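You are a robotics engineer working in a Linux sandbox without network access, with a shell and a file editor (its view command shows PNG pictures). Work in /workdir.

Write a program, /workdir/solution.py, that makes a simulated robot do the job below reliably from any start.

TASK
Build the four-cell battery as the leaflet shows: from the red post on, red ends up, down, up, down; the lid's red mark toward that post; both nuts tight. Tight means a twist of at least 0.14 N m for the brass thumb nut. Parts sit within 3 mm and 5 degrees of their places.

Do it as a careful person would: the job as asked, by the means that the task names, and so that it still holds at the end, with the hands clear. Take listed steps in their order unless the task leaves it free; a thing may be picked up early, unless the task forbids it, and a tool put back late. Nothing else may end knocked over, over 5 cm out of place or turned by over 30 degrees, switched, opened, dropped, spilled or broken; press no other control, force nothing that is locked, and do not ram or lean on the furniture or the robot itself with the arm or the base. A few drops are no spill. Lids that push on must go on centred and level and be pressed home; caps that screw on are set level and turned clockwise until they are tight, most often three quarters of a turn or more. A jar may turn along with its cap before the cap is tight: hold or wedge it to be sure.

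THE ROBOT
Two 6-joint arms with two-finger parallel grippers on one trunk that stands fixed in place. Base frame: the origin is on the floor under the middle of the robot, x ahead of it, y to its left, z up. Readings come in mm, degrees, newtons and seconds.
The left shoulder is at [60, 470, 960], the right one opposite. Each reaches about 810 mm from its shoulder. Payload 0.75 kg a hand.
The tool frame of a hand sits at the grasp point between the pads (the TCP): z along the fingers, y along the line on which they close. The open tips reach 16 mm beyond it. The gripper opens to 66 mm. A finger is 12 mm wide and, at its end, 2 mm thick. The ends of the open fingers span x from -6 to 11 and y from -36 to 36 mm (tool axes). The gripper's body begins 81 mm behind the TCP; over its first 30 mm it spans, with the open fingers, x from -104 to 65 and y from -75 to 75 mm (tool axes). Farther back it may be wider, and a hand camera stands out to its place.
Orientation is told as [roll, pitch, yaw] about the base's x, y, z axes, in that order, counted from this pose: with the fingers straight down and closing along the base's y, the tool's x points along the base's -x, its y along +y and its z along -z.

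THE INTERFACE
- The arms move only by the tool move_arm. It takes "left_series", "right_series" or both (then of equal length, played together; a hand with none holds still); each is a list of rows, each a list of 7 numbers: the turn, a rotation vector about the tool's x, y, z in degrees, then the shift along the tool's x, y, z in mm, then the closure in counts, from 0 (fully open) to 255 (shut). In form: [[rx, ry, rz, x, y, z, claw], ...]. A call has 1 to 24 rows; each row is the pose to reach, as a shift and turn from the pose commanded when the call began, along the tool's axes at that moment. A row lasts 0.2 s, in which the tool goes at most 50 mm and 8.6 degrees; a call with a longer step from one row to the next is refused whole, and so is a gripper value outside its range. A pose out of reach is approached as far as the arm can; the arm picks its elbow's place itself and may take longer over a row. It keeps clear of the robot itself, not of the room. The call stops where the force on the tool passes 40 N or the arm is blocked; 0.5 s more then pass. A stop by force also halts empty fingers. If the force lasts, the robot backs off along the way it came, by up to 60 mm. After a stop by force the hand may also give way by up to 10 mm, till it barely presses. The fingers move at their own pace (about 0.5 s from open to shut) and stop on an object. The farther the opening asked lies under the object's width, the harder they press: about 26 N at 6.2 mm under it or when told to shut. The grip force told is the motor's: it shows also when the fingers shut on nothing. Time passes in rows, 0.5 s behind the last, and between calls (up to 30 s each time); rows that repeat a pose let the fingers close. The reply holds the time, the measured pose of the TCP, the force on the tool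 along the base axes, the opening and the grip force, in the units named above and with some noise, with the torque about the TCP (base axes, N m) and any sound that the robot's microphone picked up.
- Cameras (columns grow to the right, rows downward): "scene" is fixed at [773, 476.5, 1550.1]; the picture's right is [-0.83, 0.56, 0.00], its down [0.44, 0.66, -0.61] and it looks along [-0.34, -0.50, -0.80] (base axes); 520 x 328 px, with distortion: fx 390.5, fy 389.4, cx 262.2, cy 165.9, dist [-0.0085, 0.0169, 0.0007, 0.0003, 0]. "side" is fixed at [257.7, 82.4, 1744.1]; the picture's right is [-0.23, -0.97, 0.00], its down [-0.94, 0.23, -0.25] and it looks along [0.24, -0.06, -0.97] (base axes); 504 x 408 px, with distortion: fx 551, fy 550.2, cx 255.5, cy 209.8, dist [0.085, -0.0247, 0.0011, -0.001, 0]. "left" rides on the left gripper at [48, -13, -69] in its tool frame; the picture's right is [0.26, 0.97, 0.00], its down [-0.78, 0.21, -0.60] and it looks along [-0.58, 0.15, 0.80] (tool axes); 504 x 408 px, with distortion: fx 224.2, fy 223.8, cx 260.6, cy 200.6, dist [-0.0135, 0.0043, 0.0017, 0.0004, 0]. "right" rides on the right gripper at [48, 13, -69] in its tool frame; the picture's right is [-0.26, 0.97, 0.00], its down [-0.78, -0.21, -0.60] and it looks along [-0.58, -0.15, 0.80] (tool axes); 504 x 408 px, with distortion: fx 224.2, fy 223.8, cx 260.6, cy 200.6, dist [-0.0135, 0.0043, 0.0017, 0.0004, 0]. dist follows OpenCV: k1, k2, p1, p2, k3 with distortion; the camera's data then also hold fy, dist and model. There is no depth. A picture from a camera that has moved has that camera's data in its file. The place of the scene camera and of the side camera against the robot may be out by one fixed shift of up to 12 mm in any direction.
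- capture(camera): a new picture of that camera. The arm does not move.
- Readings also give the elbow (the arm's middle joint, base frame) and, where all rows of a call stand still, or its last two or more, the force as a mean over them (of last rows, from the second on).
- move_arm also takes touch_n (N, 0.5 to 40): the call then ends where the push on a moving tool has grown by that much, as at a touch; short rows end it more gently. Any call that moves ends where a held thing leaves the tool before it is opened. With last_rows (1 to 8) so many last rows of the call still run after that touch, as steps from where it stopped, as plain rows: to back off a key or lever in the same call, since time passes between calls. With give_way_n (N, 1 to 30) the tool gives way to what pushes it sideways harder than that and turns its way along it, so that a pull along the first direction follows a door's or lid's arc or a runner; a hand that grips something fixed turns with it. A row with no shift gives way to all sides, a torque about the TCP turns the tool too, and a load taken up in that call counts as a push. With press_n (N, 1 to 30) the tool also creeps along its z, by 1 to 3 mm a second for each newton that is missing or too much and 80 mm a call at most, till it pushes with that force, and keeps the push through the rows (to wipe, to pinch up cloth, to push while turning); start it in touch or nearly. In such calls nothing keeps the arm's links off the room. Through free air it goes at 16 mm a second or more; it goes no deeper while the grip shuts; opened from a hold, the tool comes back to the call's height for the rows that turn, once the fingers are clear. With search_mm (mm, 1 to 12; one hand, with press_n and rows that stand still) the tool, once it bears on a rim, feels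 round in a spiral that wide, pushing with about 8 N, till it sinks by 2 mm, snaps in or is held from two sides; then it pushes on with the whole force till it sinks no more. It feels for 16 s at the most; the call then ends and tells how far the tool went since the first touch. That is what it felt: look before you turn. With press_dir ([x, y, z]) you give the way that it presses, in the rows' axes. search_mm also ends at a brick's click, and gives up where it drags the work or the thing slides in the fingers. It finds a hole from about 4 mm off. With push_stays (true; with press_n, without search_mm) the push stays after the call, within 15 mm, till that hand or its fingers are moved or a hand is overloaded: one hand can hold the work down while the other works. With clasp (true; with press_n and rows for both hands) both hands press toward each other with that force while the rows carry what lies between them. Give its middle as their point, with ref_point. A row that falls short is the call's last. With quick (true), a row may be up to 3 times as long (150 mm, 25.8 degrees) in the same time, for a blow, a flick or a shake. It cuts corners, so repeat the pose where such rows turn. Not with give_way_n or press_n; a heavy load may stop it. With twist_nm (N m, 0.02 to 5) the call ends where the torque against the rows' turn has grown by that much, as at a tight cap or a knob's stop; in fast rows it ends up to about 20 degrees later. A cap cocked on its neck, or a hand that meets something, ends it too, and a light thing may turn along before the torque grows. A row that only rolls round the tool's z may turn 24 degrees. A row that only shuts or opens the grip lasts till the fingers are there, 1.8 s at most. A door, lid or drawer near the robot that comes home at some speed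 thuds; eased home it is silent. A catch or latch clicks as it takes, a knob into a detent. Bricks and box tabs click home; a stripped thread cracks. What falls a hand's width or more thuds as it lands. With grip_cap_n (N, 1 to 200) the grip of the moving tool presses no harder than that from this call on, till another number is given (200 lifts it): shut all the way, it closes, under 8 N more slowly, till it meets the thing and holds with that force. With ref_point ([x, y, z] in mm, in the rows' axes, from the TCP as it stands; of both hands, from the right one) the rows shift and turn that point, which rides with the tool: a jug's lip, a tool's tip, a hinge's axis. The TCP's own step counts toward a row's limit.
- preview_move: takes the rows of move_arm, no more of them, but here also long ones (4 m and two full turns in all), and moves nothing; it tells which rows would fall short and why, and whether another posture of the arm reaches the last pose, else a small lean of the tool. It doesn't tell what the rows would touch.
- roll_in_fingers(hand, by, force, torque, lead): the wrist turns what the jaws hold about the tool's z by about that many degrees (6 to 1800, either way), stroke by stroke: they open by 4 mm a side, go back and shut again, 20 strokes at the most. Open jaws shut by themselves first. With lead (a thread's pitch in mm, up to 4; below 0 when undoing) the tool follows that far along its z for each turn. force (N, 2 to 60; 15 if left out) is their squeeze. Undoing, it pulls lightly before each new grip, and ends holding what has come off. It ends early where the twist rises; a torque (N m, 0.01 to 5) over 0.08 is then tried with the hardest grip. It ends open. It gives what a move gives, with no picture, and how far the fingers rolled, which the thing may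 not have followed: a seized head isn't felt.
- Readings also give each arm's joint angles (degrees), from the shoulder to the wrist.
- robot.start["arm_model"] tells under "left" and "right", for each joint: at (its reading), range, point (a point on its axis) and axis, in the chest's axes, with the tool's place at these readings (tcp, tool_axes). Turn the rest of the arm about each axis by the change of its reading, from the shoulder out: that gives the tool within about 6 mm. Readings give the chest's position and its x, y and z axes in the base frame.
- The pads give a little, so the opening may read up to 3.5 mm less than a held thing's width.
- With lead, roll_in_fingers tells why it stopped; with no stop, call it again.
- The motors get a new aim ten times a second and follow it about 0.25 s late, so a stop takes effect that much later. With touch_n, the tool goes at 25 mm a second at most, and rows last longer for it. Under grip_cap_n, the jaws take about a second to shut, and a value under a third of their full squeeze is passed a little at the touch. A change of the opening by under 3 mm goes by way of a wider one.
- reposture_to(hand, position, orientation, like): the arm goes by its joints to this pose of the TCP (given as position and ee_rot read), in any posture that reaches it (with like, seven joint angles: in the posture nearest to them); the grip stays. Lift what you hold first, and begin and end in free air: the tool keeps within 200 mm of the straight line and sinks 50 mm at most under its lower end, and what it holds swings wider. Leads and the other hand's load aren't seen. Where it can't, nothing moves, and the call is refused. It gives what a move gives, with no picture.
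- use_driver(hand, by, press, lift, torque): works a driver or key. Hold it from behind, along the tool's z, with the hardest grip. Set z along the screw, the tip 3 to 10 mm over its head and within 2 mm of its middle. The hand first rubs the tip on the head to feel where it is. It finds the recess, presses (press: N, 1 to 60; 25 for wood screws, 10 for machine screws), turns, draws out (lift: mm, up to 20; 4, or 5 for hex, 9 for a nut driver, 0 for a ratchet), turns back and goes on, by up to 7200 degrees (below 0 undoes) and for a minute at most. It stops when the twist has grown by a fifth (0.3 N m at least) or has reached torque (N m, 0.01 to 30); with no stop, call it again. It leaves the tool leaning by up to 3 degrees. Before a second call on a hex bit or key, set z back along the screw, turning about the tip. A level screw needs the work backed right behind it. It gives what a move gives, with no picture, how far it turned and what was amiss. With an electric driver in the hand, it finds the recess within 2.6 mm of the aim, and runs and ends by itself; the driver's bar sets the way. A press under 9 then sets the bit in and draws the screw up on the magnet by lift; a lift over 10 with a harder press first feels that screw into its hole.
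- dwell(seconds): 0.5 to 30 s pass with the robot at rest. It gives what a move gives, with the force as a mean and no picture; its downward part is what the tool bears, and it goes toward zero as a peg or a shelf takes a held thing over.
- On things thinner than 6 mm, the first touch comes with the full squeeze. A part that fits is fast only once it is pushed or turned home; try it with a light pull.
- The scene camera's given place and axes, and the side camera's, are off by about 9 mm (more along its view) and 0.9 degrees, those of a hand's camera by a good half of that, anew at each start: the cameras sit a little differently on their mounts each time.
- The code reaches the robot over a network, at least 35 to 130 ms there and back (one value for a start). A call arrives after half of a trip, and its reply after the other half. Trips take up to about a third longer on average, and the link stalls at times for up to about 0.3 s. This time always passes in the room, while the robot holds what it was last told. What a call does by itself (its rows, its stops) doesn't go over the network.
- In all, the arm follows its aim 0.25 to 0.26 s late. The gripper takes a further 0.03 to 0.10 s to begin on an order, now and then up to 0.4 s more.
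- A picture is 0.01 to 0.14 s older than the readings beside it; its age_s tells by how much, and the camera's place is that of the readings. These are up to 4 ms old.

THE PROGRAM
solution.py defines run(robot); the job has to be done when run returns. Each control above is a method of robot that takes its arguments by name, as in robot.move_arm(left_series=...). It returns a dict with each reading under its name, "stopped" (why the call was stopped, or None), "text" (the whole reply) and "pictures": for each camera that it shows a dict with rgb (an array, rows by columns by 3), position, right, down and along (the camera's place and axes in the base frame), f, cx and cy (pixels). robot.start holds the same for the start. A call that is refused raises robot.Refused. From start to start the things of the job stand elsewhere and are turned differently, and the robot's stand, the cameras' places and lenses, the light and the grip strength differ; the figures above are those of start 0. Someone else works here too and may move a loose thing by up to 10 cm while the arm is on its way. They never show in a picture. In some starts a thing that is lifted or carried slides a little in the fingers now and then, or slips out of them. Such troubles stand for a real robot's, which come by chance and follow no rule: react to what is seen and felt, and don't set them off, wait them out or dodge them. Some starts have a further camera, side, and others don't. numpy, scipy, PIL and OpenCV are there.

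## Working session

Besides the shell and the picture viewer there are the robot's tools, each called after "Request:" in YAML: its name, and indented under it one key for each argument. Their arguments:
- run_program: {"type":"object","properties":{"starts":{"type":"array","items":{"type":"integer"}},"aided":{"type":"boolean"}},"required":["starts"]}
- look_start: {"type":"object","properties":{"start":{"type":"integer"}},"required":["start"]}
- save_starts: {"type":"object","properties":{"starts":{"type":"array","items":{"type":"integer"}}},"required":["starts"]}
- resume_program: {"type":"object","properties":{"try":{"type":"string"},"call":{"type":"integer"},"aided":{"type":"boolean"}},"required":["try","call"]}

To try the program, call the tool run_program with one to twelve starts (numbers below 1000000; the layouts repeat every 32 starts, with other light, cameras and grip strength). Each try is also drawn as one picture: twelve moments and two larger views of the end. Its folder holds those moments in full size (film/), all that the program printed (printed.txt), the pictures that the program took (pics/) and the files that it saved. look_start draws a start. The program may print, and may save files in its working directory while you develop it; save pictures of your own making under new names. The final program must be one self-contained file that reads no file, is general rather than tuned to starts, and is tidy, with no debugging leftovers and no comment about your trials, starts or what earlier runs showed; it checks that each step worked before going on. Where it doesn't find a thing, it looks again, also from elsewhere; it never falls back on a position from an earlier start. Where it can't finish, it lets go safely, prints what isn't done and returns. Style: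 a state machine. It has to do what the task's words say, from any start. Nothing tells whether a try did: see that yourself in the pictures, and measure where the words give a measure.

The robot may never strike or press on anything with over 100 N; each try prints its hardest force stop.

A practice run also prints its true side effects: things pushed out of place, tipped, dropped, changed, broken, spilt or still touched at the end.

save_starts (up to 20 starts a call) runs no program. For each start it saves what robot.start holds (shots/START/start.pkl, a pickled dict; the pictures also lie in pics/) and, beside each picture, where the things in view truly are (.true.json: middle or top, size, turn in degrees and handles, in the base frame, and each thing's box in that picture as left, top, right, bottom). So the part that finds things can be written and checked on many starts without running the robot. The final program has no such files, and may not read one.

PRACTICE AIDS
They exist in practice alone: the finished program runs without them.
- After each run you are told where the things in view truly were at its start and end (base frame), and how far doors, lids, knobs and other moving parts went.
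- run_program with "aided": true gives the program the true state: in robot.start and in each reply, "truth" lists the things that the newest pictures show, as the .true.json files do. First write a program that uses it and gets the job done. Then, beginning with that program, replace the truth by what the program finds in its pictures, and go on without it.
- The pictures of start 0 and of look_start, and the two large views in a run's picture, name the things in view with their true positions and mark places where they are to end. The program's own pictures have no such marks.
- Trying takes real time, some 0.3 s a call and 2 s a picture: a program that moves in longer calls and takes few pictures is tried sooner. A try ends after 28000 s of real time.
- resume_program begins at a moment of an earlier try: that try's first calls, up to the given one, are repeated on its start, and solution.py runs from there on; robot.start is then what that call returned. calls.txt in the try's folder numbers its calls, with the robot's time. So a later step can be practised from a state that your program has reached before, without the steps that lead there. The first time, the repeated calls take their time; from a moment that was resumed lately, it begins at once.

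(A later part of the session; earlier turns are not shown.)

View /workdir/pics/a.png

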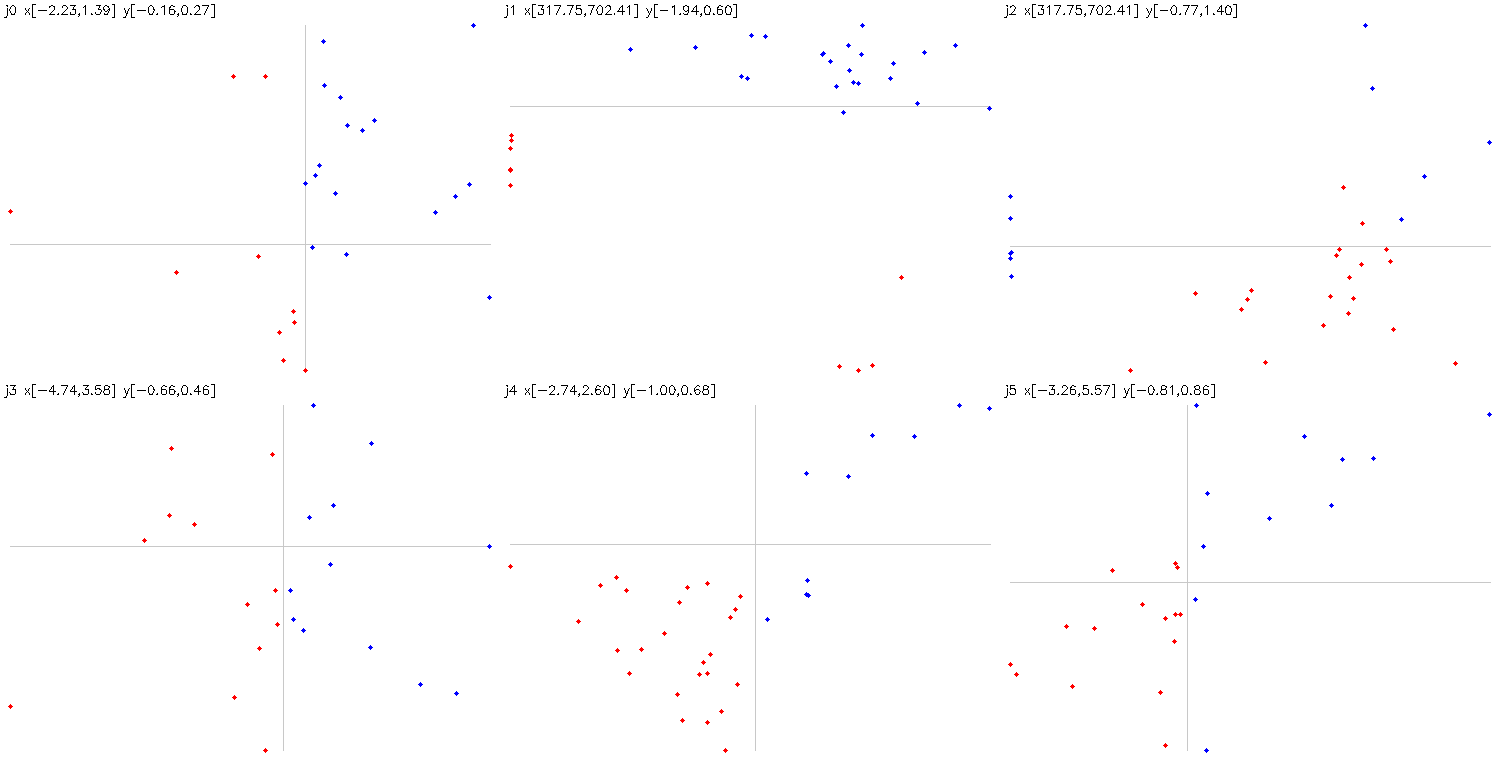

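```bash
cd /workdir && wc -l src/*.py dev/*.py && cat src/a_geom.py src/b_solids.py
```

```text
   93 src/a_geom.py
  160 src/b_solids.py
  224 src/c_view.py
   90 src/d_parts.py
  188 src/e_arm.py
  175 src/f_plan.py
  108 src/g_work.py
   31 dev/base0.py
    5 dev/build.py
   19 dev/cam.py
   32 dev/fr.py
    9 dev/fr2.py
   70 dev/kin.py
   23 dev/layouts.py
   28 dev/lib.py
   11 dev/list.py
   14 dev/list2.py
   15 dev/mont.py
   15 dev/p1.py
   31 dev/recorder.py
   18 dev/replay.py
    9 dev/t1.py
   19 dev/t10.py
   14 dev/t11.py
   14 dev/t12.py
   10 dev/t13.py
   12 dev/t14.py
   14 dev/t15.py
   25 dev/t16.py
   20 dev/t2.py
   17 dev/t3.py
   12 dev/t4.py
   56 dev/t5.py
   68 dev/t6.py
   16 dev/t7.py
   17 dev/t8.py
   32 dev/t9.py
   61 dev/x0.py
   22 dev/x1.py
   30 dev/x2.py
   23 dev/x2b.py
   37 dev/x3.py
 1887 total
import copy
import functools
import itertools

import cv2
import numpy as np
from scipy.spatial.transform import Rotation

# ----------------------------------------------------------------------------
# Poses are 4 x 4 matrices; lengths are in mm and angles in degrees.
# ----------------------------------------------------------------------------
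X, Y, Z = np.eye(3)
DOWN = np.diag([-1.0, 1.0, -1.0])
norm = np.linalg.norm
inv = np.linalg.inv


def unit(v):
    v = np.asarray(v, float)
    return v / np.maximum(norm(v, axis=-1, keepdims=True), 1e-12)


def rot(vector):
    return cv2.Rodrigues(np.radians(np.asarray(vector, float)))[0]


def about(axis, degrees):
    """Turns about the x, y or z axis (0, 1 or 2), one for each angle."""
    a = np.radians(degrees)
    i, j = (axis + 1) % 3, (axis + 2) % 3
    R = np.zeros(np.shape(a) + (3, 3))
    R[..., axis, axis], R[..., i, i], R[..., j, j] = 1, np.cos(a), np.cos(a)
    R[..., j, i], R[..., i, j] = np.sin(a), -np.sin(a)
    return R


def rotvec(R):
    return np.degrees(Rotation.from_matrix(R).as_rotvec())


def pose(t=(0, 0, 0), R=np.eye(3)):
    T = np.zeros(np.shape(R)[:-2] + (4, 4))
    T[..., :3, :3], T[..., :3, 3], T[..., 3, 3] = R, t, 1
    return T


def apply(T, points):
    return np.asarray(points, float) @ T[:3, :3].T + T[:3, 3]


def motion(step, pivot):
    """The rigid motion that turns by step[3:] about the pivot and shifts by step[:3]."""
    R = rot(step[3:])
    return pose(pivot - R @ pivot + step[:3], R)


def turn(vector, pivot):
    return motion(np.r_[0.0, 0.0, 0.0, vector], np.asarray(pivot, float))


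def difference(A, B):
    """The shift and turn, along the base axes, that lead from pose A to pose B."""
    return np.r_[B[:3, 3] - A[:3, 3], rotvec(B[:3, :3] @ A[:3, :3].T)]


def blend(A, B, share):
    return motion(difference(A, B) * share, A[:3, 3]) @ A


def angle(a, b):
    return float(np.degrees(np.arccos(np.clip(unit(a) @ unit(b), -1, 1))))


def swing(a, b):
    """The shortest turn that takes direction a to direction b."""
    axis = np.cross(a, b)
    if norm(axis) < 1e-9:
        axis = np.cross(a, [0.3, 0.8, 0.5])
    return rot(unit(axis) * angle(a, b))


def heading(v):
    return float(np.degrees(np.arctan2(v[1], v[0])))


def wrap(degrees):
    return (degrees + 180.0) % 360.0 - 180.0


def spread(*sigmas):
    return np.diag(np.square(np.array(sigmas, float)))


# ----------------------------------------------------------------------------
# Solids: they are traced to predict a picture, and measured to keep clear of.
# ----------------------------------------------------------------------------
PAINT = dict(cream=(205, 195, 165), table=(186, 182, 174), blue=(42, 66, 140), black=(30, 30, 33),
             red=(190, 36, 42), teal=(70, 178, 158), white=(244, 242, 238), grey=(72, 72, 78),
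             brass=(178, 134, 46), steel=(125, 120, 112), orange=(210, 130, 52), finger=(36, 34, 32),
             paper=(200, 200, 205), floor=(115, 85, 65))


def ring(x, y, z, radius):
    a = np.linspace(0, 2 * np.pi, int(np.clip(radius * 4, 12, 40)), endpoint=False)
    radial = np.c_[np.cos(a), np.sin(a), 0 * a]
    return [x, y, z] + radius * radial, np.cross(Z, radial)


def line(a, b):
    length = norm(b - a)
    count = int(np.clip(length / 1.5, 2, 110))
    share = (np.arange(count)[:, None] + 0.5) / count
    return a + share * (b - a), np.tile((b - a) / length, (count, 1))


def cross_circle(origin, rays, x, y, radius):
    """Where rays enter and leave an endless upright cylinder."""
    offset = origin[:2] - (x, y)
    a = np.maximum((rays[:, :2] ** 2).sum(1), 1e-12)
    b = rays[:, :2] @ offset
    square = b * b - a * (offset @ offset - radius ** 2)
    root = np.sqrt(np.maximum(square, 0))
    return np.where(square > 0, (-b - root) / a, np.inf), np.where(square > 0, (-b + root) / a, -np.inf)


class Solid:
    """A convex solid between two quadrangles, or an upright cylinder, with upright bores."""

    def __init__(self, paint, lower, upper, radius=None, bores=(), edges=True):
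        lower, upper = np.array(lower, float), np.array(upper, float)
        self.colour = np.array(PAINT[paint], float)
        self.radius, self.bores, self.edges = radius, bores, edges
        self.corners = np.vstack([lower, upper])
        self.middle = self.corners.mean(0)
        self.reach = norm(self.corners - self.middle, axis=1).max()
        self.bottom, self.top = lower[:, 2].min(), upper[:, 2].max()
        faces = [lower, upper]
        if radius:
            curves = [ring(*self.middle[:2], z, radius) for z in (self.bottom, self.top)]
        else:
            faces += [np.array([lower[i - 1], lower[i], upper[i], upper[i - 1]]) for i in range(4)]
            curves = [line(a[i - 1], a[i]) for a in (lower, upper) for i in range(4)]
            curves += [line(lower[i], upper[i]) for i in range(4)]
        curves += [ring(x, y, self.top, r) for x, y, r, _ in bores]
        self.curves = [np.vstack(part) for part in zip(*curves)]
        normals = unit([np.cross(f[2] - f[0], f[3] - f[1]) for f in faces])
        centres = np.array([f.mean(0) for f in faces])
        self.normals = normals * np.sign(((centres - self.middle) * normals).sum(1))[:, None]
        self.offsets = (self.normals * centres).sum(1)

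    def outline(self, eye):
        """Points and tangents of the edges, with a cylinder's flanks as seen from the eye."""
        curves = [self.curves]
        offset = eye[:2] - self.middle[:2]
        if self.radius and norm(offset) > self.radius:
            for side in (-1, 1):
                a = np.arctan2(offset[1], offset[0]) + side * np.arccos(self.radius / norm(offset))
                x, y = self.middle[:2] + self.radius * np.array([np.cos(a), np.sin(a)])
                curves.append(line(np.array([x, y, self.bottom]), np.array([x, y, self.top])))
        return [np.vstack(part) for part in zip(*curves)]

    def trace(self, origin, rays):
        """Distance along each ray, the normal that it meets, and whether it ends in a bore."""
        slope = rays @ self.normals.T
        slope[np.abs(slope) < 1e-12] = 1e-12
        cross = (self.offsets - self.normals @ origin) / slope
        entries = np.where(slope < 0, cross, -np.inf)
        near, far = entries.max(1), np.where(slope > 0, cross, np.inf).min(1)
        normal = self.normals[entries.argmax(1)]
        if self.radius:
            enter, leave = cross_circle(origin, rays, *self.middle[:2], self.radius)
            flank = (enter > near) & np.isfinite(enter)
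            normal[flank] = unit((origin + rays[flank] * enter[flank, None] - self.middle) * (1, 1, 0))
            near, far = np.maximum(near, enter), np.minimum(far, leave)
        sunk = np.zeros(len(rays), bool)
        for x, y, radius, floor in self.bores:
            enter, leave = cross_circle(origin, rays, x, y, radius)
            inside = (enter <= near) & (near < leave) & (origin[2] + near * rays[:, 2] > floor)
            ground = np.where(rays[:, 2] < 0, (floor - origin[2]) / np.minimum(rays[:, 2], -1e-12), np.inf)
            near = np.where(inside, np.minimum(leave, ground), near)
            sunk |= inside
        return np.where((near < far) & (near > 0), near, np.inf), normal, sunk

    def hull(self):
        """Fourteen planes that bound the solid, and points along its edges."""
        planes, points = np.c_[self.normals, -self.offsets], [self.curves[0][::2 if self.reach < 40 else 7]]
        if self.radius:
            rim = ring(0, 0, 0, 1.0)[0]
            planes = np.r_[planes, np.c_[rim, -rim @ self.middle - self.radius]]
            for foot in (self.middle + self.radius * rim) * (1, 1, 0):
                points.append(line(foot + self.bottom * Z, foot + self.top * Z)[0][::3])
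        else:
            points.append(self.corners)
        return np.resize(planes, (14, 4)), np.vstack(points)


def quad(x0, x1, y0, y1, z):
    return [(x0, y0, z), (x1, y0, z), (x1, y1, z), (x0, y1, z)]


def box(paint, x, y, z, **options):
    return Solid(paint, quad(*x, *y, z[0]), quad(*x, *y, z[1]), **options)


def rod(paint, radius, z, x=0.0, y=0.0, **options):
    return box(paint, (x - radius, x + radius), (y - radius, y + radius), z, radius=radius, **options)


def mirrored(*makers):
    return [make(sign) for make in makers for sign in (1, -1)]


class Body:
    """Solids that move together."""

    def __init__(self, solids):
        self.solids, self.T = solids, np.eye(4)
        planes, points = zip(*(solid.hull() for solid in solids))
        self.planes, points = np.array(planes), np.vstack(points)
        self.points = points[np.unique(np.floor(points / 2.5) @ (1, 1e3, 1e6), return_index=True)[1]]
        self.points = np.vstack([self.points] + [solid.corners for solid in solids if not solid.radius])

    @property
    def place(self):
        return self.T[:3, 3]

    @property
    def axis(self):
        return self.T[:3, 2]

    def at(self, T):
        body = copy.copy(self)
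        body.T = T
        return body


class Cluster:
    """Bodies taken together, to measure how close they come to another cluster."""

    def __init__(self, bodies):
        self.planes = np.vstack([body.planes @ inv(body.T) for body in bodies])
        self.points = np.vstack([apply(body.T, body.points) for body in bodies])
        self.balls = np.array([np.r_[apply(b.T, s.middle), s.reach] for b in bodies for s in b.solids])

    def clearance(self, T, other, limit):
        """The gap, up to the limit, between this cluster moved by T and the other."""
        least = limit
        for a, b, move in ((self, other, T), (other, self, inv(T))):
            planes = b.planes @ move
            rough = (planes[..., :3] @ a.balls[:, :3].T + planes[..., 3:]).max(1) - a.balls[:, 3]
            for faces in planes[rough.min(1) < least]:
                least = min(least, (faces[:, :3] @ a.points.T + faces[:, 3:]).max(0).min())
        return least
```

```bash
cd /workdir && cat src/c_view.py src/d_parts.py
```

```text
# ----------------------------------------------------------------------------
# Seeing: the edges that a set of bodies would show are matched to a picture.
# ----------------------------------------------------------------------------
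def tint(rgb):
    """Colour on a scale where light matters little: logarithmic, with hue stressed."""
    level = np.log(np.asarray(rgb, np.float32) + 14)
    grey = level.mean(-1, keepdims=True)
    return 0.6 * grey + 1.6 * (level - grey)


def sample(image, uv):
    flat = uv.reshape(-1, 2).astype(np.float32)
    padded = np.zeros((-(-len(flat) // 1024) * 1024, 2), np.float32)
    padded[:len(flat)] = flat
    values = cv2.remap(image, padded.reshape(-1, 1024, 2), None, cv2.INTER_LINEAR,
                       borderMode=cv2.BORDER_REPLICATE)
    return values.reshape(len(padded), -1)[:len(flat)].reshape(*uv.shape[:-1], -1)


def agreement(seen, expected):
    """How well a colour step that is seen agrees with the expected one, from 0 to 1."""
    size = np.sqrt((expected ** 2).sum(-1))
    along = np.maximum((seen * expected).sum(-1), 0) / size
    aligned = along ** 2 / ((seen ** 2).sum(-1) + 1e-4)
    return aligned * along ** 2 / (along ** 2 + (0.05 + 0.22 * size) ** 2)


class Edges:
    """Samples of visible edges: place, pixel, normal in the picture, expected colour step."""

    def __init__(self, points, uv, normal, step):
        self.points, self.uv, self.normal, self.step = points, uv, normal, step

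    def __len__(self):
        return len(self.points)

    def __getitem__(self, keep):
        return Edges(self.points[keep], self.uv[keep], self.normal[keep], self.step[keep])


class Fit:
    """A rigid correction, how certain it is, and the share of edges that bear it out."""

    def __init__(self, move, covariance, share, count):
        self.move, self.covariance, self.share, self.count = move, covariance, share, count


class View:
    """A picture with its camera."""

    def __init__(self, picture):
        self.rgb = np.asarray(picture["rgb"], np.float32)
        self.size = np.array(self.rgb.shape[1::-1])
        self.focal = np.array([picture["f"], picture.get("fy", picture["f"])], float)
        self.centre = np.array([picture["cx"], picture["cy"]], float)
        self.dist = np.array(picture.get("dist", np.zeros(5)), float)
        axes = np.array([picture["right"], picture["down"], picture["along"]], float).T
        self.told = pose(picture["position"], Rotation.from_matrix(axes).as_matrix())
        self.T = self.told.copy()
        self.tints = tint(cv2.GaussianBlur(self.rgb, (0, 0), 0.6))
        self.slopes = {}

    @property
    def eye(self):
        return self.T[:3, 3]

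    def bend(self, xy):
        k1, k2, p1, p2, k3 = self.dist
        x, y = xy[..., 0], xy[..., 1]
        r = np.minimum(x * x + y * y, 4.0)
        gain = 1 + r * (k1 + r * (k2 + r * k3))
        return np.stack([x * gain + 2 * p1 * x * y + p2 * (r + 2 * x * x),
                         y * gain + 2 * p2 * x * y + p1 * (r + 2 * y * y)], -1)

    def project(self, points):
        local = (np.asarray(points, float) - self.eye) @ self.T[:3, :3]
        xy = local[..., :2] / np.maximum(local[..., 2:], 1e-3)
        return np.where(local[..., 2:] > 10, self.bend(xy) * self.focal + self.centre, -1e4)

    def rays(self, uv):
        bent = (np.asarray(uv, float) - self.centre) / self.focal
        xy = bent.copy()
        for _ in range(4):
            xy += bent - self.bend(xy)
        return unit(np.concatenate([xy, np.ones_like(xy[..., :1])], -1)) @ self.T[:3, :3].T

    def on_level(self, uv, height):
        rays = self.rays(uv)
        return self.eye + rays * (height - self.eye[2]) / np.minimum(rays[..., 2:], -1e-3)

    def within(self, uv, margin=3):
        return ((uv > margin) & (uv < self.size - 1 - margin)).all(-1)

    def trace(self, bodies, uv):
        """For each pixel: the distance, the colour and the index of the body that it shows."""
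        rays = self.rays(uv)
        depth, owner = np.full(len(rays), np.inf), np.full(len(rays), -1)
        colour = np.tile(np.array(PAINT["floor"], float), (len(rays), 1))
        for index, body in enumerate(bodies):
            R = body.T[:3, :3]
            origin, local = (self.eye - body.place) @ R, rays @ R
            for solid in body.solids:
                offset = solid.middle - origin
                near = np.flatnonzero(offset @ offset - (local @ offset) ** 2 < solid.reach ** 2)
                if not len(near):
                    continue
                distance, normal, sunk = solid.trace(origin, local[near])
                first = distance < depth[near]
                shade = np.where(sunk, 0.45, 0.68 + 0.32 * np.maximum(normal @ R[2], 0))
                depth[near[first]], owner[near[first]] = distance[first], index
                colour[near[first]] = solid.colour * shade[first, None]
        return depth, colour, owner

    def edges(self, targets, others, spacing=3.0):
        """The edges of the targets that should show, with the other bodies about."""
        points, tangents = [], []
        for body in targets:
            eye = apply(inv(body.T), self.eye)
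            for solid in body.solids:
                if solid.edges:
                    p, t = solid.outline(eye)
                    points.append(apply(body.T, p))
                    tangents.append(t @ body.T[:3, :3].T)
        points, tangents = np.vstack(points), np.vstack(tangents)
        uv = self.project(points)
        along = unit(self.project(points + 0.1 * tangents) - uv)
        normal = np.c_[-along[:, 1], along[:, 0]]
        keep = self.within(uv)
        points, uv, normal = points[keep], uv[keep], normal[keep]
        count = len(points)
        probes = np.vstack([uv + normal * k for k in (-2.5, -0.4, 0.4, 2.5)])
        depth, colour, owner = (a.reshape(4, count, -1) for a in self.trace(targets + others, probes))
        distance = norm(points - self.eye, axis=1)[:, None]
        own = (np.abs(depth[1:3] - distance) < 1.5 + 0.012 * distance) & (owner[1:3] < len(targets))
        hidden = (depth < distance - 6) & (owner >= len(targets))
        colour = tint(colour)
        step = colour[2] - colour[1]
        steady = ((colour[3] - colour[0]) * step).sum(1) > 0.3 * (step ** 2).sum(1)
        keep = own.any(0)[:, 0] & ~hidden.any(0)[:, 0] & steady & (norm(step, axis=1) > 0.2)
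        edges = Edges(points, uv, normal, step)[keep]
        cells = np.floor(edges.uv / spacing) @ (1, 4096)
        return edges[np.sort(np.unique(cells, return_index=True)[1])]

    def shifts(self, points, pivot):
        """How the points' pixels move with a small shift and turn about the pivot."""
        uv = self.project(points)
        steps = np.eye(6) * 0.05
        return np.stack([self.project(apply(motion(s, pivot), points)) - uv for s in steps], -1) / 0.05

    def support(self, edges, uv, blur):
        """How well the picture shows these edges at each of several sets of pixels."""
        if blur not in self.slopes:
            smooth = cv2.GaussianBlur(self.tints, (0, 0), blur) * (0.31 * np.hypot(blur, 1.2))
            self.slopes[blur] = [cv2.Sobel(smooth, -1, 1 - k, k) for k in (0, 1)]
        normal = edges.normal.astype(np.float32)
        seen = sum(sample(self.slopes[blur][k], uv) * normal[:, k:k + 1] for k in (0, 1))
        return np.where(self.within(uv, 0), agreement(seen, edges.step.astype(np.float32)), 0.15).mean(-1)

    def search(self, edges, pivot, covariance):
        """The step within the covariance that best lays the edges on the picture."""
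        random = np.random.default_rng(len(edges))
        edges = edges[random.permutation(len(edges))[:170]]
        shifts = self.shifts(edges.points, pivot)
        root = np.linalg.cholesky(covariance)
        shifts = (shifts @ root).reshape(-1, 6)
        width = np.sqrt((shifts ** 2).sum(1).mean())
        draws = random.normal(size=(int(np.clip(20 * width ** 2, 200, 2400)), 6)) * 1.15
        draws[0] = 0
        for blur, jitter in ((2.4, 2.6), (2.4, 1.8), (1.2, 1.3), (1.2, 0.8), (1.2, 0.0)):
            uv = edges.uv + (draws @ shifts.T).reshape(len(draws), -1, 2)
            score = self.support(edges, uv, blur) - 0.004 * (draws ** 2).sum(1)
            best = draws[np.argsort(-score)[:24]]
            if not jitter:
                return root @ best[0]
            metric = shifts.T @ shifts / len(shifts) * 4 / jitter ** 2 + np.eye(6) * 3
            noise = random.normal(size=(12 * len(best), 6)) @ np.linalg.cholesky(inv(metric)).T
            draws = np.vstack([best, np.repeat(best, 12, axis=0) + noise])

    def match(self, edges, reach):
        """For each edge: how far along its normal the picture has it, and how plainly."""
        offsets = np.arange(-reach - 1.5, reach + 1.6, 0.5)
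        along = np.c_[edges.normal[:, 1], -edges.normal[:, 0]]
        uv = edges.uv[:, None] + edges.normal[:, None] * offsets[:, None]
        profile = sum(sample(self.rgb, uv + k * along[:, None]) for k in (-1.2, 0, 1.2)) / 3
        after, before = (profile[:, 5:-1] + profile[:, 6:]) / 2, (profile[:, 1:-5] + profile[:, :-6]) / 2
        offsets = offsets[3:-3]
        quality = agreement(tint(after) - tint(before), edges.step[:, None])
        rows = np.arange(len(edges))
        rough = (quality * np.exp(-0.5 * (offsets / reach) ** 2)).argmax(1)
        change = after - before
        sharp = (change * unit(change[rows, rough])[:, None]).sum(-1)
        peak = np.where(np.abs(offsets - offsets[rough, None]) <= 1.5, sharp, -1e9).argmax(1)
        inner = np.clip(peak, 1, len(offsets) - 2)
        a, b, c = (sharp[rows, inner + k] for k in (-1, 0, 1))
        found = (peak == inner) & (b >= a) & (b >= c)
        between = np.clip(0.5 * (a - c) / np.minimum(a - 2 * b + c, -1e-6), -0.5, 0.5)
        return offsets[inner] + 0.5 * between, quality[rows, inner] * found

    def fit(self, targets, others, pivot, covariance, search=True):
        """The motion of the targets, expected within the covariance, that the picture shows."""
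        prior = inv(covariance)
        step, result = np.zeros(6), Fit(np.eye(4), covariance, 0.0, 0)
        for reach in ((0.0, 4.0, 3.0, 2.0) if search else (4.0, 3.0, 2.0)):
            move = motion(step, pivot)
            edges = self.edges([body.at(move @ body.T) for body in targets], others)
            if len(edges) < 8:
                break
            if not reach:
                step = self.search(edges, pivot, covariance)
                continue
            offset, quality = self.match(edges, reach)
            slope = np.einsum("nk,nkj->nj", edges.normal, self.shifts(edges.points, pivot + step[:3]))
            trust = quality / (0.7 ** 2 * np.clip(len(edges) / 40, 2, 10))
            change = np.zeros(6)
            for scale in (0.5 * reach, 0.35 * reach, 0.25 * reach, 0.25 * reach):
                weight = trust / (1 + ((offset - slope @ change) / scale) ** 2) ** 1.5
                information = slope.T @ (slope * weight[:, None]) + prior
                change = np.linalg.solve(information, slope.T @ (weight * offset) - prior @ step)
            step = np.r_[step[:3] + change[:3], rotvec(rot(change[3:]) @ rot(step[3:]))]
            good = (np.abs(offset - slope @ change) < 1.0) & (quality > 0.2)
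            result = Fit(motion(step, pivot), inv(information), good.mean(), int(good.sum()))
        return result


# ----------------------------------------------------------------------------
# The things of the job. The bench frame lies on the board under the middle of
# the holder, with y toward the red post.
# ----------------------------------------------------------------------------
POCKETS = (36.75, 12.25, -12.25, -36.75)
POSTS = (61.0, -61.0)
TABLE_TOP, HOLDER_TOP, PIN_TOP = -9.0, 16.8, 95.5
CELL_SEAT, SPACER_SEAT, LID_SEAT, NUT_SEAT = 38.0, 63.0, 67.0, 91.0
CELL_HOLES = [(0, y, 11.0, -50) for y in POCKETS]
POST_HOLES = [(0, y, 2.65, -50) for y in POSTS]

TABLE = Body([box("table", (-130, 500), (-700, 700), (-45, TABLE_TOP), edges=False)])
BOARD = Body([box("cream", (-85, 65), (-290, 290), (TABLE_TOP, 0))])
HOLDER = Body(
    [box("black", (-16, 16), (-72, 72), (0, HOLDER_TOP), bores=[(0, y, 11.0, 3) for y in POCKETS]),
     rod("red", 5.7, (HOLDER_TOP, 59), y=POSTS[0]), rod("black", 5.7, (HOLDER_TOP, 59), y=POSTS[1])]
    + mirrored(lambda s: box("blue", (s * 16.3, s * 22.4), (-78.4, 78.4), (0, 7.3)),
               lambda s: box("blue", (-16.3, 16.3), (s * 72.4, s * 78.4), (0, 7.3)),
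               lambda s: rod("steel", 2.3, (59, 88.8), y=s * POSTS[0]),
               lambda s: rod("steel", 1.55, (88.8, PIN_TOP), y=s * POSTS[0])))
CHOCKS = Body([box("blue", (x - 12.5, x + 12.5), (y - 3, y + 3), (0, 4), edges=False)
               for x in (-45, 15) for y in (111, 159, 216, 264)])
LEAFLET = Body([Solid("paper", quad(72, 270, -186, 335, TABLE_TOP), quad(218, 230, -186, 335, 258), edges=False)])
TRANSMITTER = Body([box("black", (-70, 200), (325, 560), (TABLE_TOP, 80), edges=False)])
SCENERY = [TABLE, BOARD, HOLDER, CHOCKS, LEAFLET, TRANSMITTER]

PINCH = np.array([3.6, 0.0, 11.0])
MOUNTS = dict(left=pose([48, -13, -69], rot([-31.16, -23.98, 72.44])),
              right=pose([48, 13, -69], rot([-25.66, -33.37, 100.8])))


@functools.lru_cache(maxsize=None)
def hand_body(side, opening):
    """The gripper with its cameras and wrist, in the tool frame."""
    def section(sign, x0, x1, y0, y1, z):
        return quad(x0, x1, sign * (opening / 2 + y0), sign * (opening / 2 + y1), z)

    tip, knuckle = (-1.3, 8.5, 0.1, 1.7, 16), (-20.5, 19.2, 5.3, 25.7, -38)
    heel, root = (-26, 36, 6, 32, -58), (-26, 30, 6, 32, -81)
    camera = MOUNTS[side][1, 3]
    return Body(mirrored(lambda s: Solid("finger", section(s, *knuckle), section(s, *tip)),
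                         lambda s: Solid("finger", section(s, *heel), section(s, *knuckle), edges=False),
                         lambda s: Solid("finger", section(s, *root), section(s, *heel), edges=False))
                + [box("finger", *spans, edges=False) for spans in (
                    ((-30, 35), (-75, 75), (-111, -81)), ((-108, -30), (-25, 25), (-150, -98)),
                    ((38, 65), (camera - 13, camera + 13), (-92, -62)), ((-36, 36), (-45, 45), (-235, -111)))])


@functools.lru_cache(maxsize=None)
def hand_cluster(side, opening):
    return Cluster([hand_body(side, opening)])


class Kind:
    """A sort of part: its body, the ways to hold it and the turns that leave it the same."""

    def __init__(self, name, solids, width, grips, turns):
        self.name, self.body, self.width, self.turns = name, Body(solids), width, pose(R=turns)
        self.round = len(turns) > 4
        self.cluster = Cluster([self.body])
        self.grips, self.flaws = [], []
        for (point, lean, depth, flaw), side in itertools.product(grips, (90, -90)):
            tool = about(0, -lean) @ about(2, side) @ DOWN
            self.grips.append(pose(point, tool) @ pose(-PINCH + depth * Z))
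            self.flaws.append(flaw)
        self.grips, self.flaws = np.array(self.grips), np.array(self.flaws)


ALL_ROUND = about(2, np.arange(0, 360, 7.5))
BAR_LEANS, BAR_PLACES = range(-60, 61, 5), range(-50, 51, 10)
CELL = Kind("cell", [rod("teal", 10.2, (-35, 18)), rod("red", 10.2, (18, 35))], 21.0,
            [((0, 0, z), lean, depth, 0.6 - 0.15 * depth + 0.3 * (abs(z) > 24))
             for z in (-26, -20, -10, 0, 10, 20, 26) for lean in range(20, 161, 5) for depth in (0, 4)],
            ALL_ROUND)
SPACER = Kind("spacer", [box("white", (-16, 16), (-72, 72), (-4, 4), bores=CELL_HOLES + POST_HOLES)], 32.0,
              [((0, y, z), lean, 0, abs(y) / 25 + 0.15 * z)
               for y in BAR_PLACES for lean in BAR_LEANS for z in (2, 3, 4)],
              about(2, [0, 180]))
LID = Kind("lid", [box("grey", (-16, 16), (-72, 72), (6, 15), bores=POST_HOLES),
                   box("red", (-15.5, 15.5), (21.7, 47.2), (15, 15.2)),
                   box("black", (-7.7, 7.7), (-13, 13), (15, 19.7)),
                   box("orange", (-3.8, 3.8), (-8, 8), (19.7, 29.4))]
           + mirrored(lambda s: box("grey", (-16, 16), (s * 52.5, s * 72), (0, 6))), 32.0,
           [((0, y, 10.5), lean, 0, abs(y) / 25) for y in BAR_PLACES for lean in BAR_LEANS],
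           about(2, [0]))
NUT = Kind("nut", [rod("brass", 10.8, (-5, 5), bores=[(0, 0, 2.5, -50)]), rod("brass", 5.0, (-9, -5))], 22.0,
           [((0, 0, z), lean, 0, 0.1 * abs(z)) for z in (-2.5, 0, 2.5) for lean in range(0, 181, 5)],
           ALL_ROUND)
```

```bash
cd /workdir && cat src/e_arm.py
```

```text
# ----------------------------------------------------------------------------
# The arms. Their readings are off by joint offsets, and their cameras by a
# shift on the mount; both are learnt from the pictures, with the bench's place.
# ----------------------------------------------------------------------------
SIDES = ("left", "right")
SHOULDERS = dict(left=np.array([60.0, 470.0, 960.0]), right=np.array([60.0, -470.0, 960.0]))
UPPER_ARM, FOREARM, WRIST = np.array([59.55, 0.0, 300.0]), 300.0, 199.7
JOINT_LOW = np.array([-150.0, -80.0, 22.0, -165.0, 12.0, -168.0])
JOINT_HIGH = np.array([150.0, 68.3, 165.0, 165.0, 120.0, 168.0])
JOINT_EASE = np.array([20.0, 20.0, 20.0, 40.0, 15.0, 30.0])
JOINT_STIFFNESS = np.array([50.0, 250.0, 220.0, 10.0, 37.0, 10.0])
FULL_OPENING = 66.0


class Trouble(Exception):
    """A step did not work out."""


def forward(side, q):
    """The tool's pose in the base frame for joint angles, or for a stack of them."""
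    q = np.moveaxis(np.asarray(q, float), -1, 0)
    upper = about(2, q[0]) @ about(1, q[1])
    fore = upper @ about(1, q[2])
    R = fore @ about(2, q[3]) @ about(1, q[4]) @ about(2, q[5])
    return pose(SHOULDERS[side] + upper @ UPPER_ARM + FOREARM * fore[..., 2] + WRIST * R[..., 2], R)


def inverse(side, T):
    """The joint angles for a pose, or a stack of them; the arm stretches toward what is too far."""
    R = T[..., :3, :3]
    x, y, z = np.moveaxis(T[..., :3, 3] - WRIST * R[..., 2] - SHOULDERS[side], -1, 0)
    upper, crank = norm(UPPER_ARM), np.arctan2(UPPER_ARM[0], UPPER_ARM[2])
    bend = np.arccos(np.clip((x * x + y * y + z * z - upper ** 2 - FOREARM ** 2) / (2 * upper * FOREARM), -1, 1))
    rise = np.arctan2(np.hypot(x, y), z) - np.arctan2(FOREARM * np.sin(bend), upper + FOREARM * np.cos(bend))
    q = np.degrees([np.arctan2(y, x), rise - crank, bend + crank])
    M = about(1, -q[1] - q[2]) @ about(2, -q[0]) @ R
    wrist = [np.arctan2(M[..., 1, 2], M[..., 0, 2]), np.arccos(np.clip(M[..., 2, 2], -1, 1)),
             np.arctan2(M[..., 2, 1], -M[..., 2, 0])]
    return np.moveaxis(np.concatenate([q, np.degrees(wrist)]), 0, -1)


def strain(q):
    """How awkward a posture is: it grows toward the joints' limits and is endless beyond."""
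    room = np.minimum(q - JOINT_LOW, JOINT_HIGH - q) / JOINT_EASE
    cost = (np.maximum(1 - room, 0) ** 2).sum(-1) + 0.3 * (np.abs(q[..., [3, 5]]) / 180).sum(-1)
    return np.where((room >= 0).all(-1), cost, np.inf)


class Calibration:
    """A Kalman filter of the bench's pose and of each arm's offsets, camera mount and play."""

    BENCH = slice(0, 4)
    OFFSETS = dict(left=slice(4, 10), right=slice(22, 28))
    MOUNT = dict(left=slice(10, 16), right=slice(28, 34))
    PLAY = dict(left=slice(16, 22), right=slice(34, 40))
    PLAY_SIGMAS = (0.7, 0.7, 0.7, 0.25, 0.25, 0.25)

    def __init__(self):
        arm = (0.8, 1.0, 1.2, 2.5, 2.5, 2.5) + (3.5, 3.5, 3.5, 0.35, 0.35, 0.35) + self.PLAY_SIGMAS
        self.state, self.covariance = np.zeros(40), spread(15, 15, 10, 2, *arm, *arm)

    def bench(self, state=None):
        x, y, z, yaw = (self.state if state is None else state)[self.BENCH]
        return pose((x, y, z), about(2, yaw))

    def tool(self, side, q, state=None):
        """The tool's true pose in the bench frame at these readings."""
        state = self.state if state is None else state
        play = state[self.PLAY[side]]
        return (inv(self.bench(state)) @ forward(side, q + state[self.OFFSETS[side]])
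                @ pose(play[:3], rot(play[3:])))

    def mount(self, side, state=None):
        error = (self.state if state is None else state)[self.MOUNT[side]]
        return motion(error, MOUNTS[side][:3, 3]) @ MOUNTS[side]

    def joints(self, side, T):
        """The readings at which the tool truly has this pose in the bench frame."""
        play = self.state[self.PLAY[side]]
        T = self.bench() @ T @ inv(pose(play[:3], rot(play[3:])))
        return inverse(side, T) - self.state[self.OFFSETS[side]]

    def forget_play(self, side):
        play = self.PLAY[side]
        self.state[play] = self.covariance[play] = self.covariance[:, play] = 0
        self.covariance[play, play] = spread(*self.PLAY_SIGMAS)

    def observe(self, view, camera, targets, others, pivot, least=0.4):
        """Learn from a picture of targets in whose frame the camera has the pose camera(state)."""
        view.T = camera(self.state)
        at = pose(pivot)
        H = np.array([difference(at, view.T @ inv(camera(self.state + step)) @ at)
                      for step in np.eye(len(self.state)) * 0.01]).T / 0.01
        expected = H @ self.covariance @ H.T + np.eye(6) * 1e-4
        fit = view.fit(targets, others, pivot, expected)
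        if fit.share > least and fit.count > 20:
            gain = self.covariance @ H.T @ inv(expected)
            self.state = self.state + gain @ difference(at, fit.move @ at)
            self.covariance = self.covariance - gain @ (expected - fit.covariance) @ gain.T
            view.T = camera(self.state)
        return fit


class Arm:
    """One arm, moved in the bench frame. Its commands allow for the joints' sag and friction."""

    def __init__(self, robot, side, calibration):
        self.robot, self.side, self.calibration = robot, side, calibration
        self.sag = np.array([0.0, -0.6, 0.25, 0.0, -0.3, 0.0])
        self.friction = np.array([0.15, 0.75, 0.45, 0.3, 0.3, 0.35])
        self.claw = 0
        self.read(robot.start)
        self.aim = self.q.copy()

    def read(self, reply):
        turned = Rotation.from_euler("xyz", reply[self.side + "_ee_rot"], degrees=True).as_matrix()
        self.q = inverse(self.side, pose(reply[self.side + "_position"], turned @ DOWN))
        self.opening = reply[self.side + "_opening"]
        self.reply = reply

    @property
    def T(self):
        return self.calibration.tool(self.side, self.q)

    def tool(self, q):
        return self.calibration.tool(self.side, q)

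    def joints(self, T):
        return self.calibration.joints(self.side, T)

    def hand(self, opening=None):
        return hand_body(self.side, round(2 * (self.opening if opening is None else opening)) / 2)

    def send(self, aims, **options):
        """Command these joint angles, one row each; tells whether the robot ran them all."""
        rows, last = [], self.aim
        for aim in aims:
            step = difference(forward(self.side, last), forward(self.side, aim))
            count = int(max(norm(step[:3]) / 46, norm(step[3:]) / 7.8)) + 1
            rows += [last + (aim - last) * (k + 1) / count for k in range(count)]
            last = aim
        for first in range(0, len(rows), 24):
            steps = inv(forward(self.side, self.aim)) @ forward(self.side, rows[first:first + 24])
            series = [[*map(float, rotvec(T[:3, :3])), *map(float, T[:3, 3]), self.claw] for T in steps]
            self.read(self.robot.move_arm(**{self.side + "_series": series}, **options))
            self.aim = rows[first:first + 24][-1]
            if self.reply["stopped"]:
                self.aim = self.q + self.sag
                return False
        return True

    def give(self, point, force):
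        """How far each joint's command must lead to push with this force at a point by the tool."""
        local = apply(inv(self.T), point)
        levers = np.array([apply(self.tool(self.q + step), local) - point for step in np.eye(6) * 0.01]) / 0.01
        return np.degrees(np.degrees(levers @ force / 1000) / JOINT_STIFFNESS)

    def follow(self, path, free=True, push=0.0):
        """Run through joint angles, one a row. A free move also tells the sag and the friction."""
        path = np.array(path)
        lead, aims = np.clip((self.aim - self.q - self.sag - push) / self.friction, -1, 1), []
        for before, q in zip([self.q, *path], path):
            lead = np.clip(lead + (q - before) / 0.04, -1, 1)
            aims.append(q + self.sag + push + self.friction * lead)
        start = self.q
        done = self.send(aims + aims[-1:])
        miss = path[-1] - self.q
        if done and free and np.abs(miss).max() < 2.0:
            moved = (np.abs(lead) == 1) & ((self.q - start) * lead > 0.3)
            self.sag += 0.2 * miss * moved
            self.friction = np.clip(self.friction + 0.1 * miss * lead * moved, 0.1, 1.5)
        return done

    def line(self, T, pace=4.0, start=None):
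        """Joint angles along the straight way to a pose, in steps of about pace."""
        start = self.T if start is None else start
        step = difference(start, T)
        count = int(max(norm(step[:3]), 3 * norm(step[3:])) / pace) + 1
        return self.joints(np.array([blend(start, T, (k + 1) / count) for k in range(count)]))

    def glide(self, T, pace=4.0, free=True):
        return self.follow(self.line(T, pace), free)

    def open_to(self, opening):
        self.claw = int(round(255 * (1 - np.clip(opening / FULL_OPENING, 0, 1))))
        return self.send([self.aim] * 3)
```

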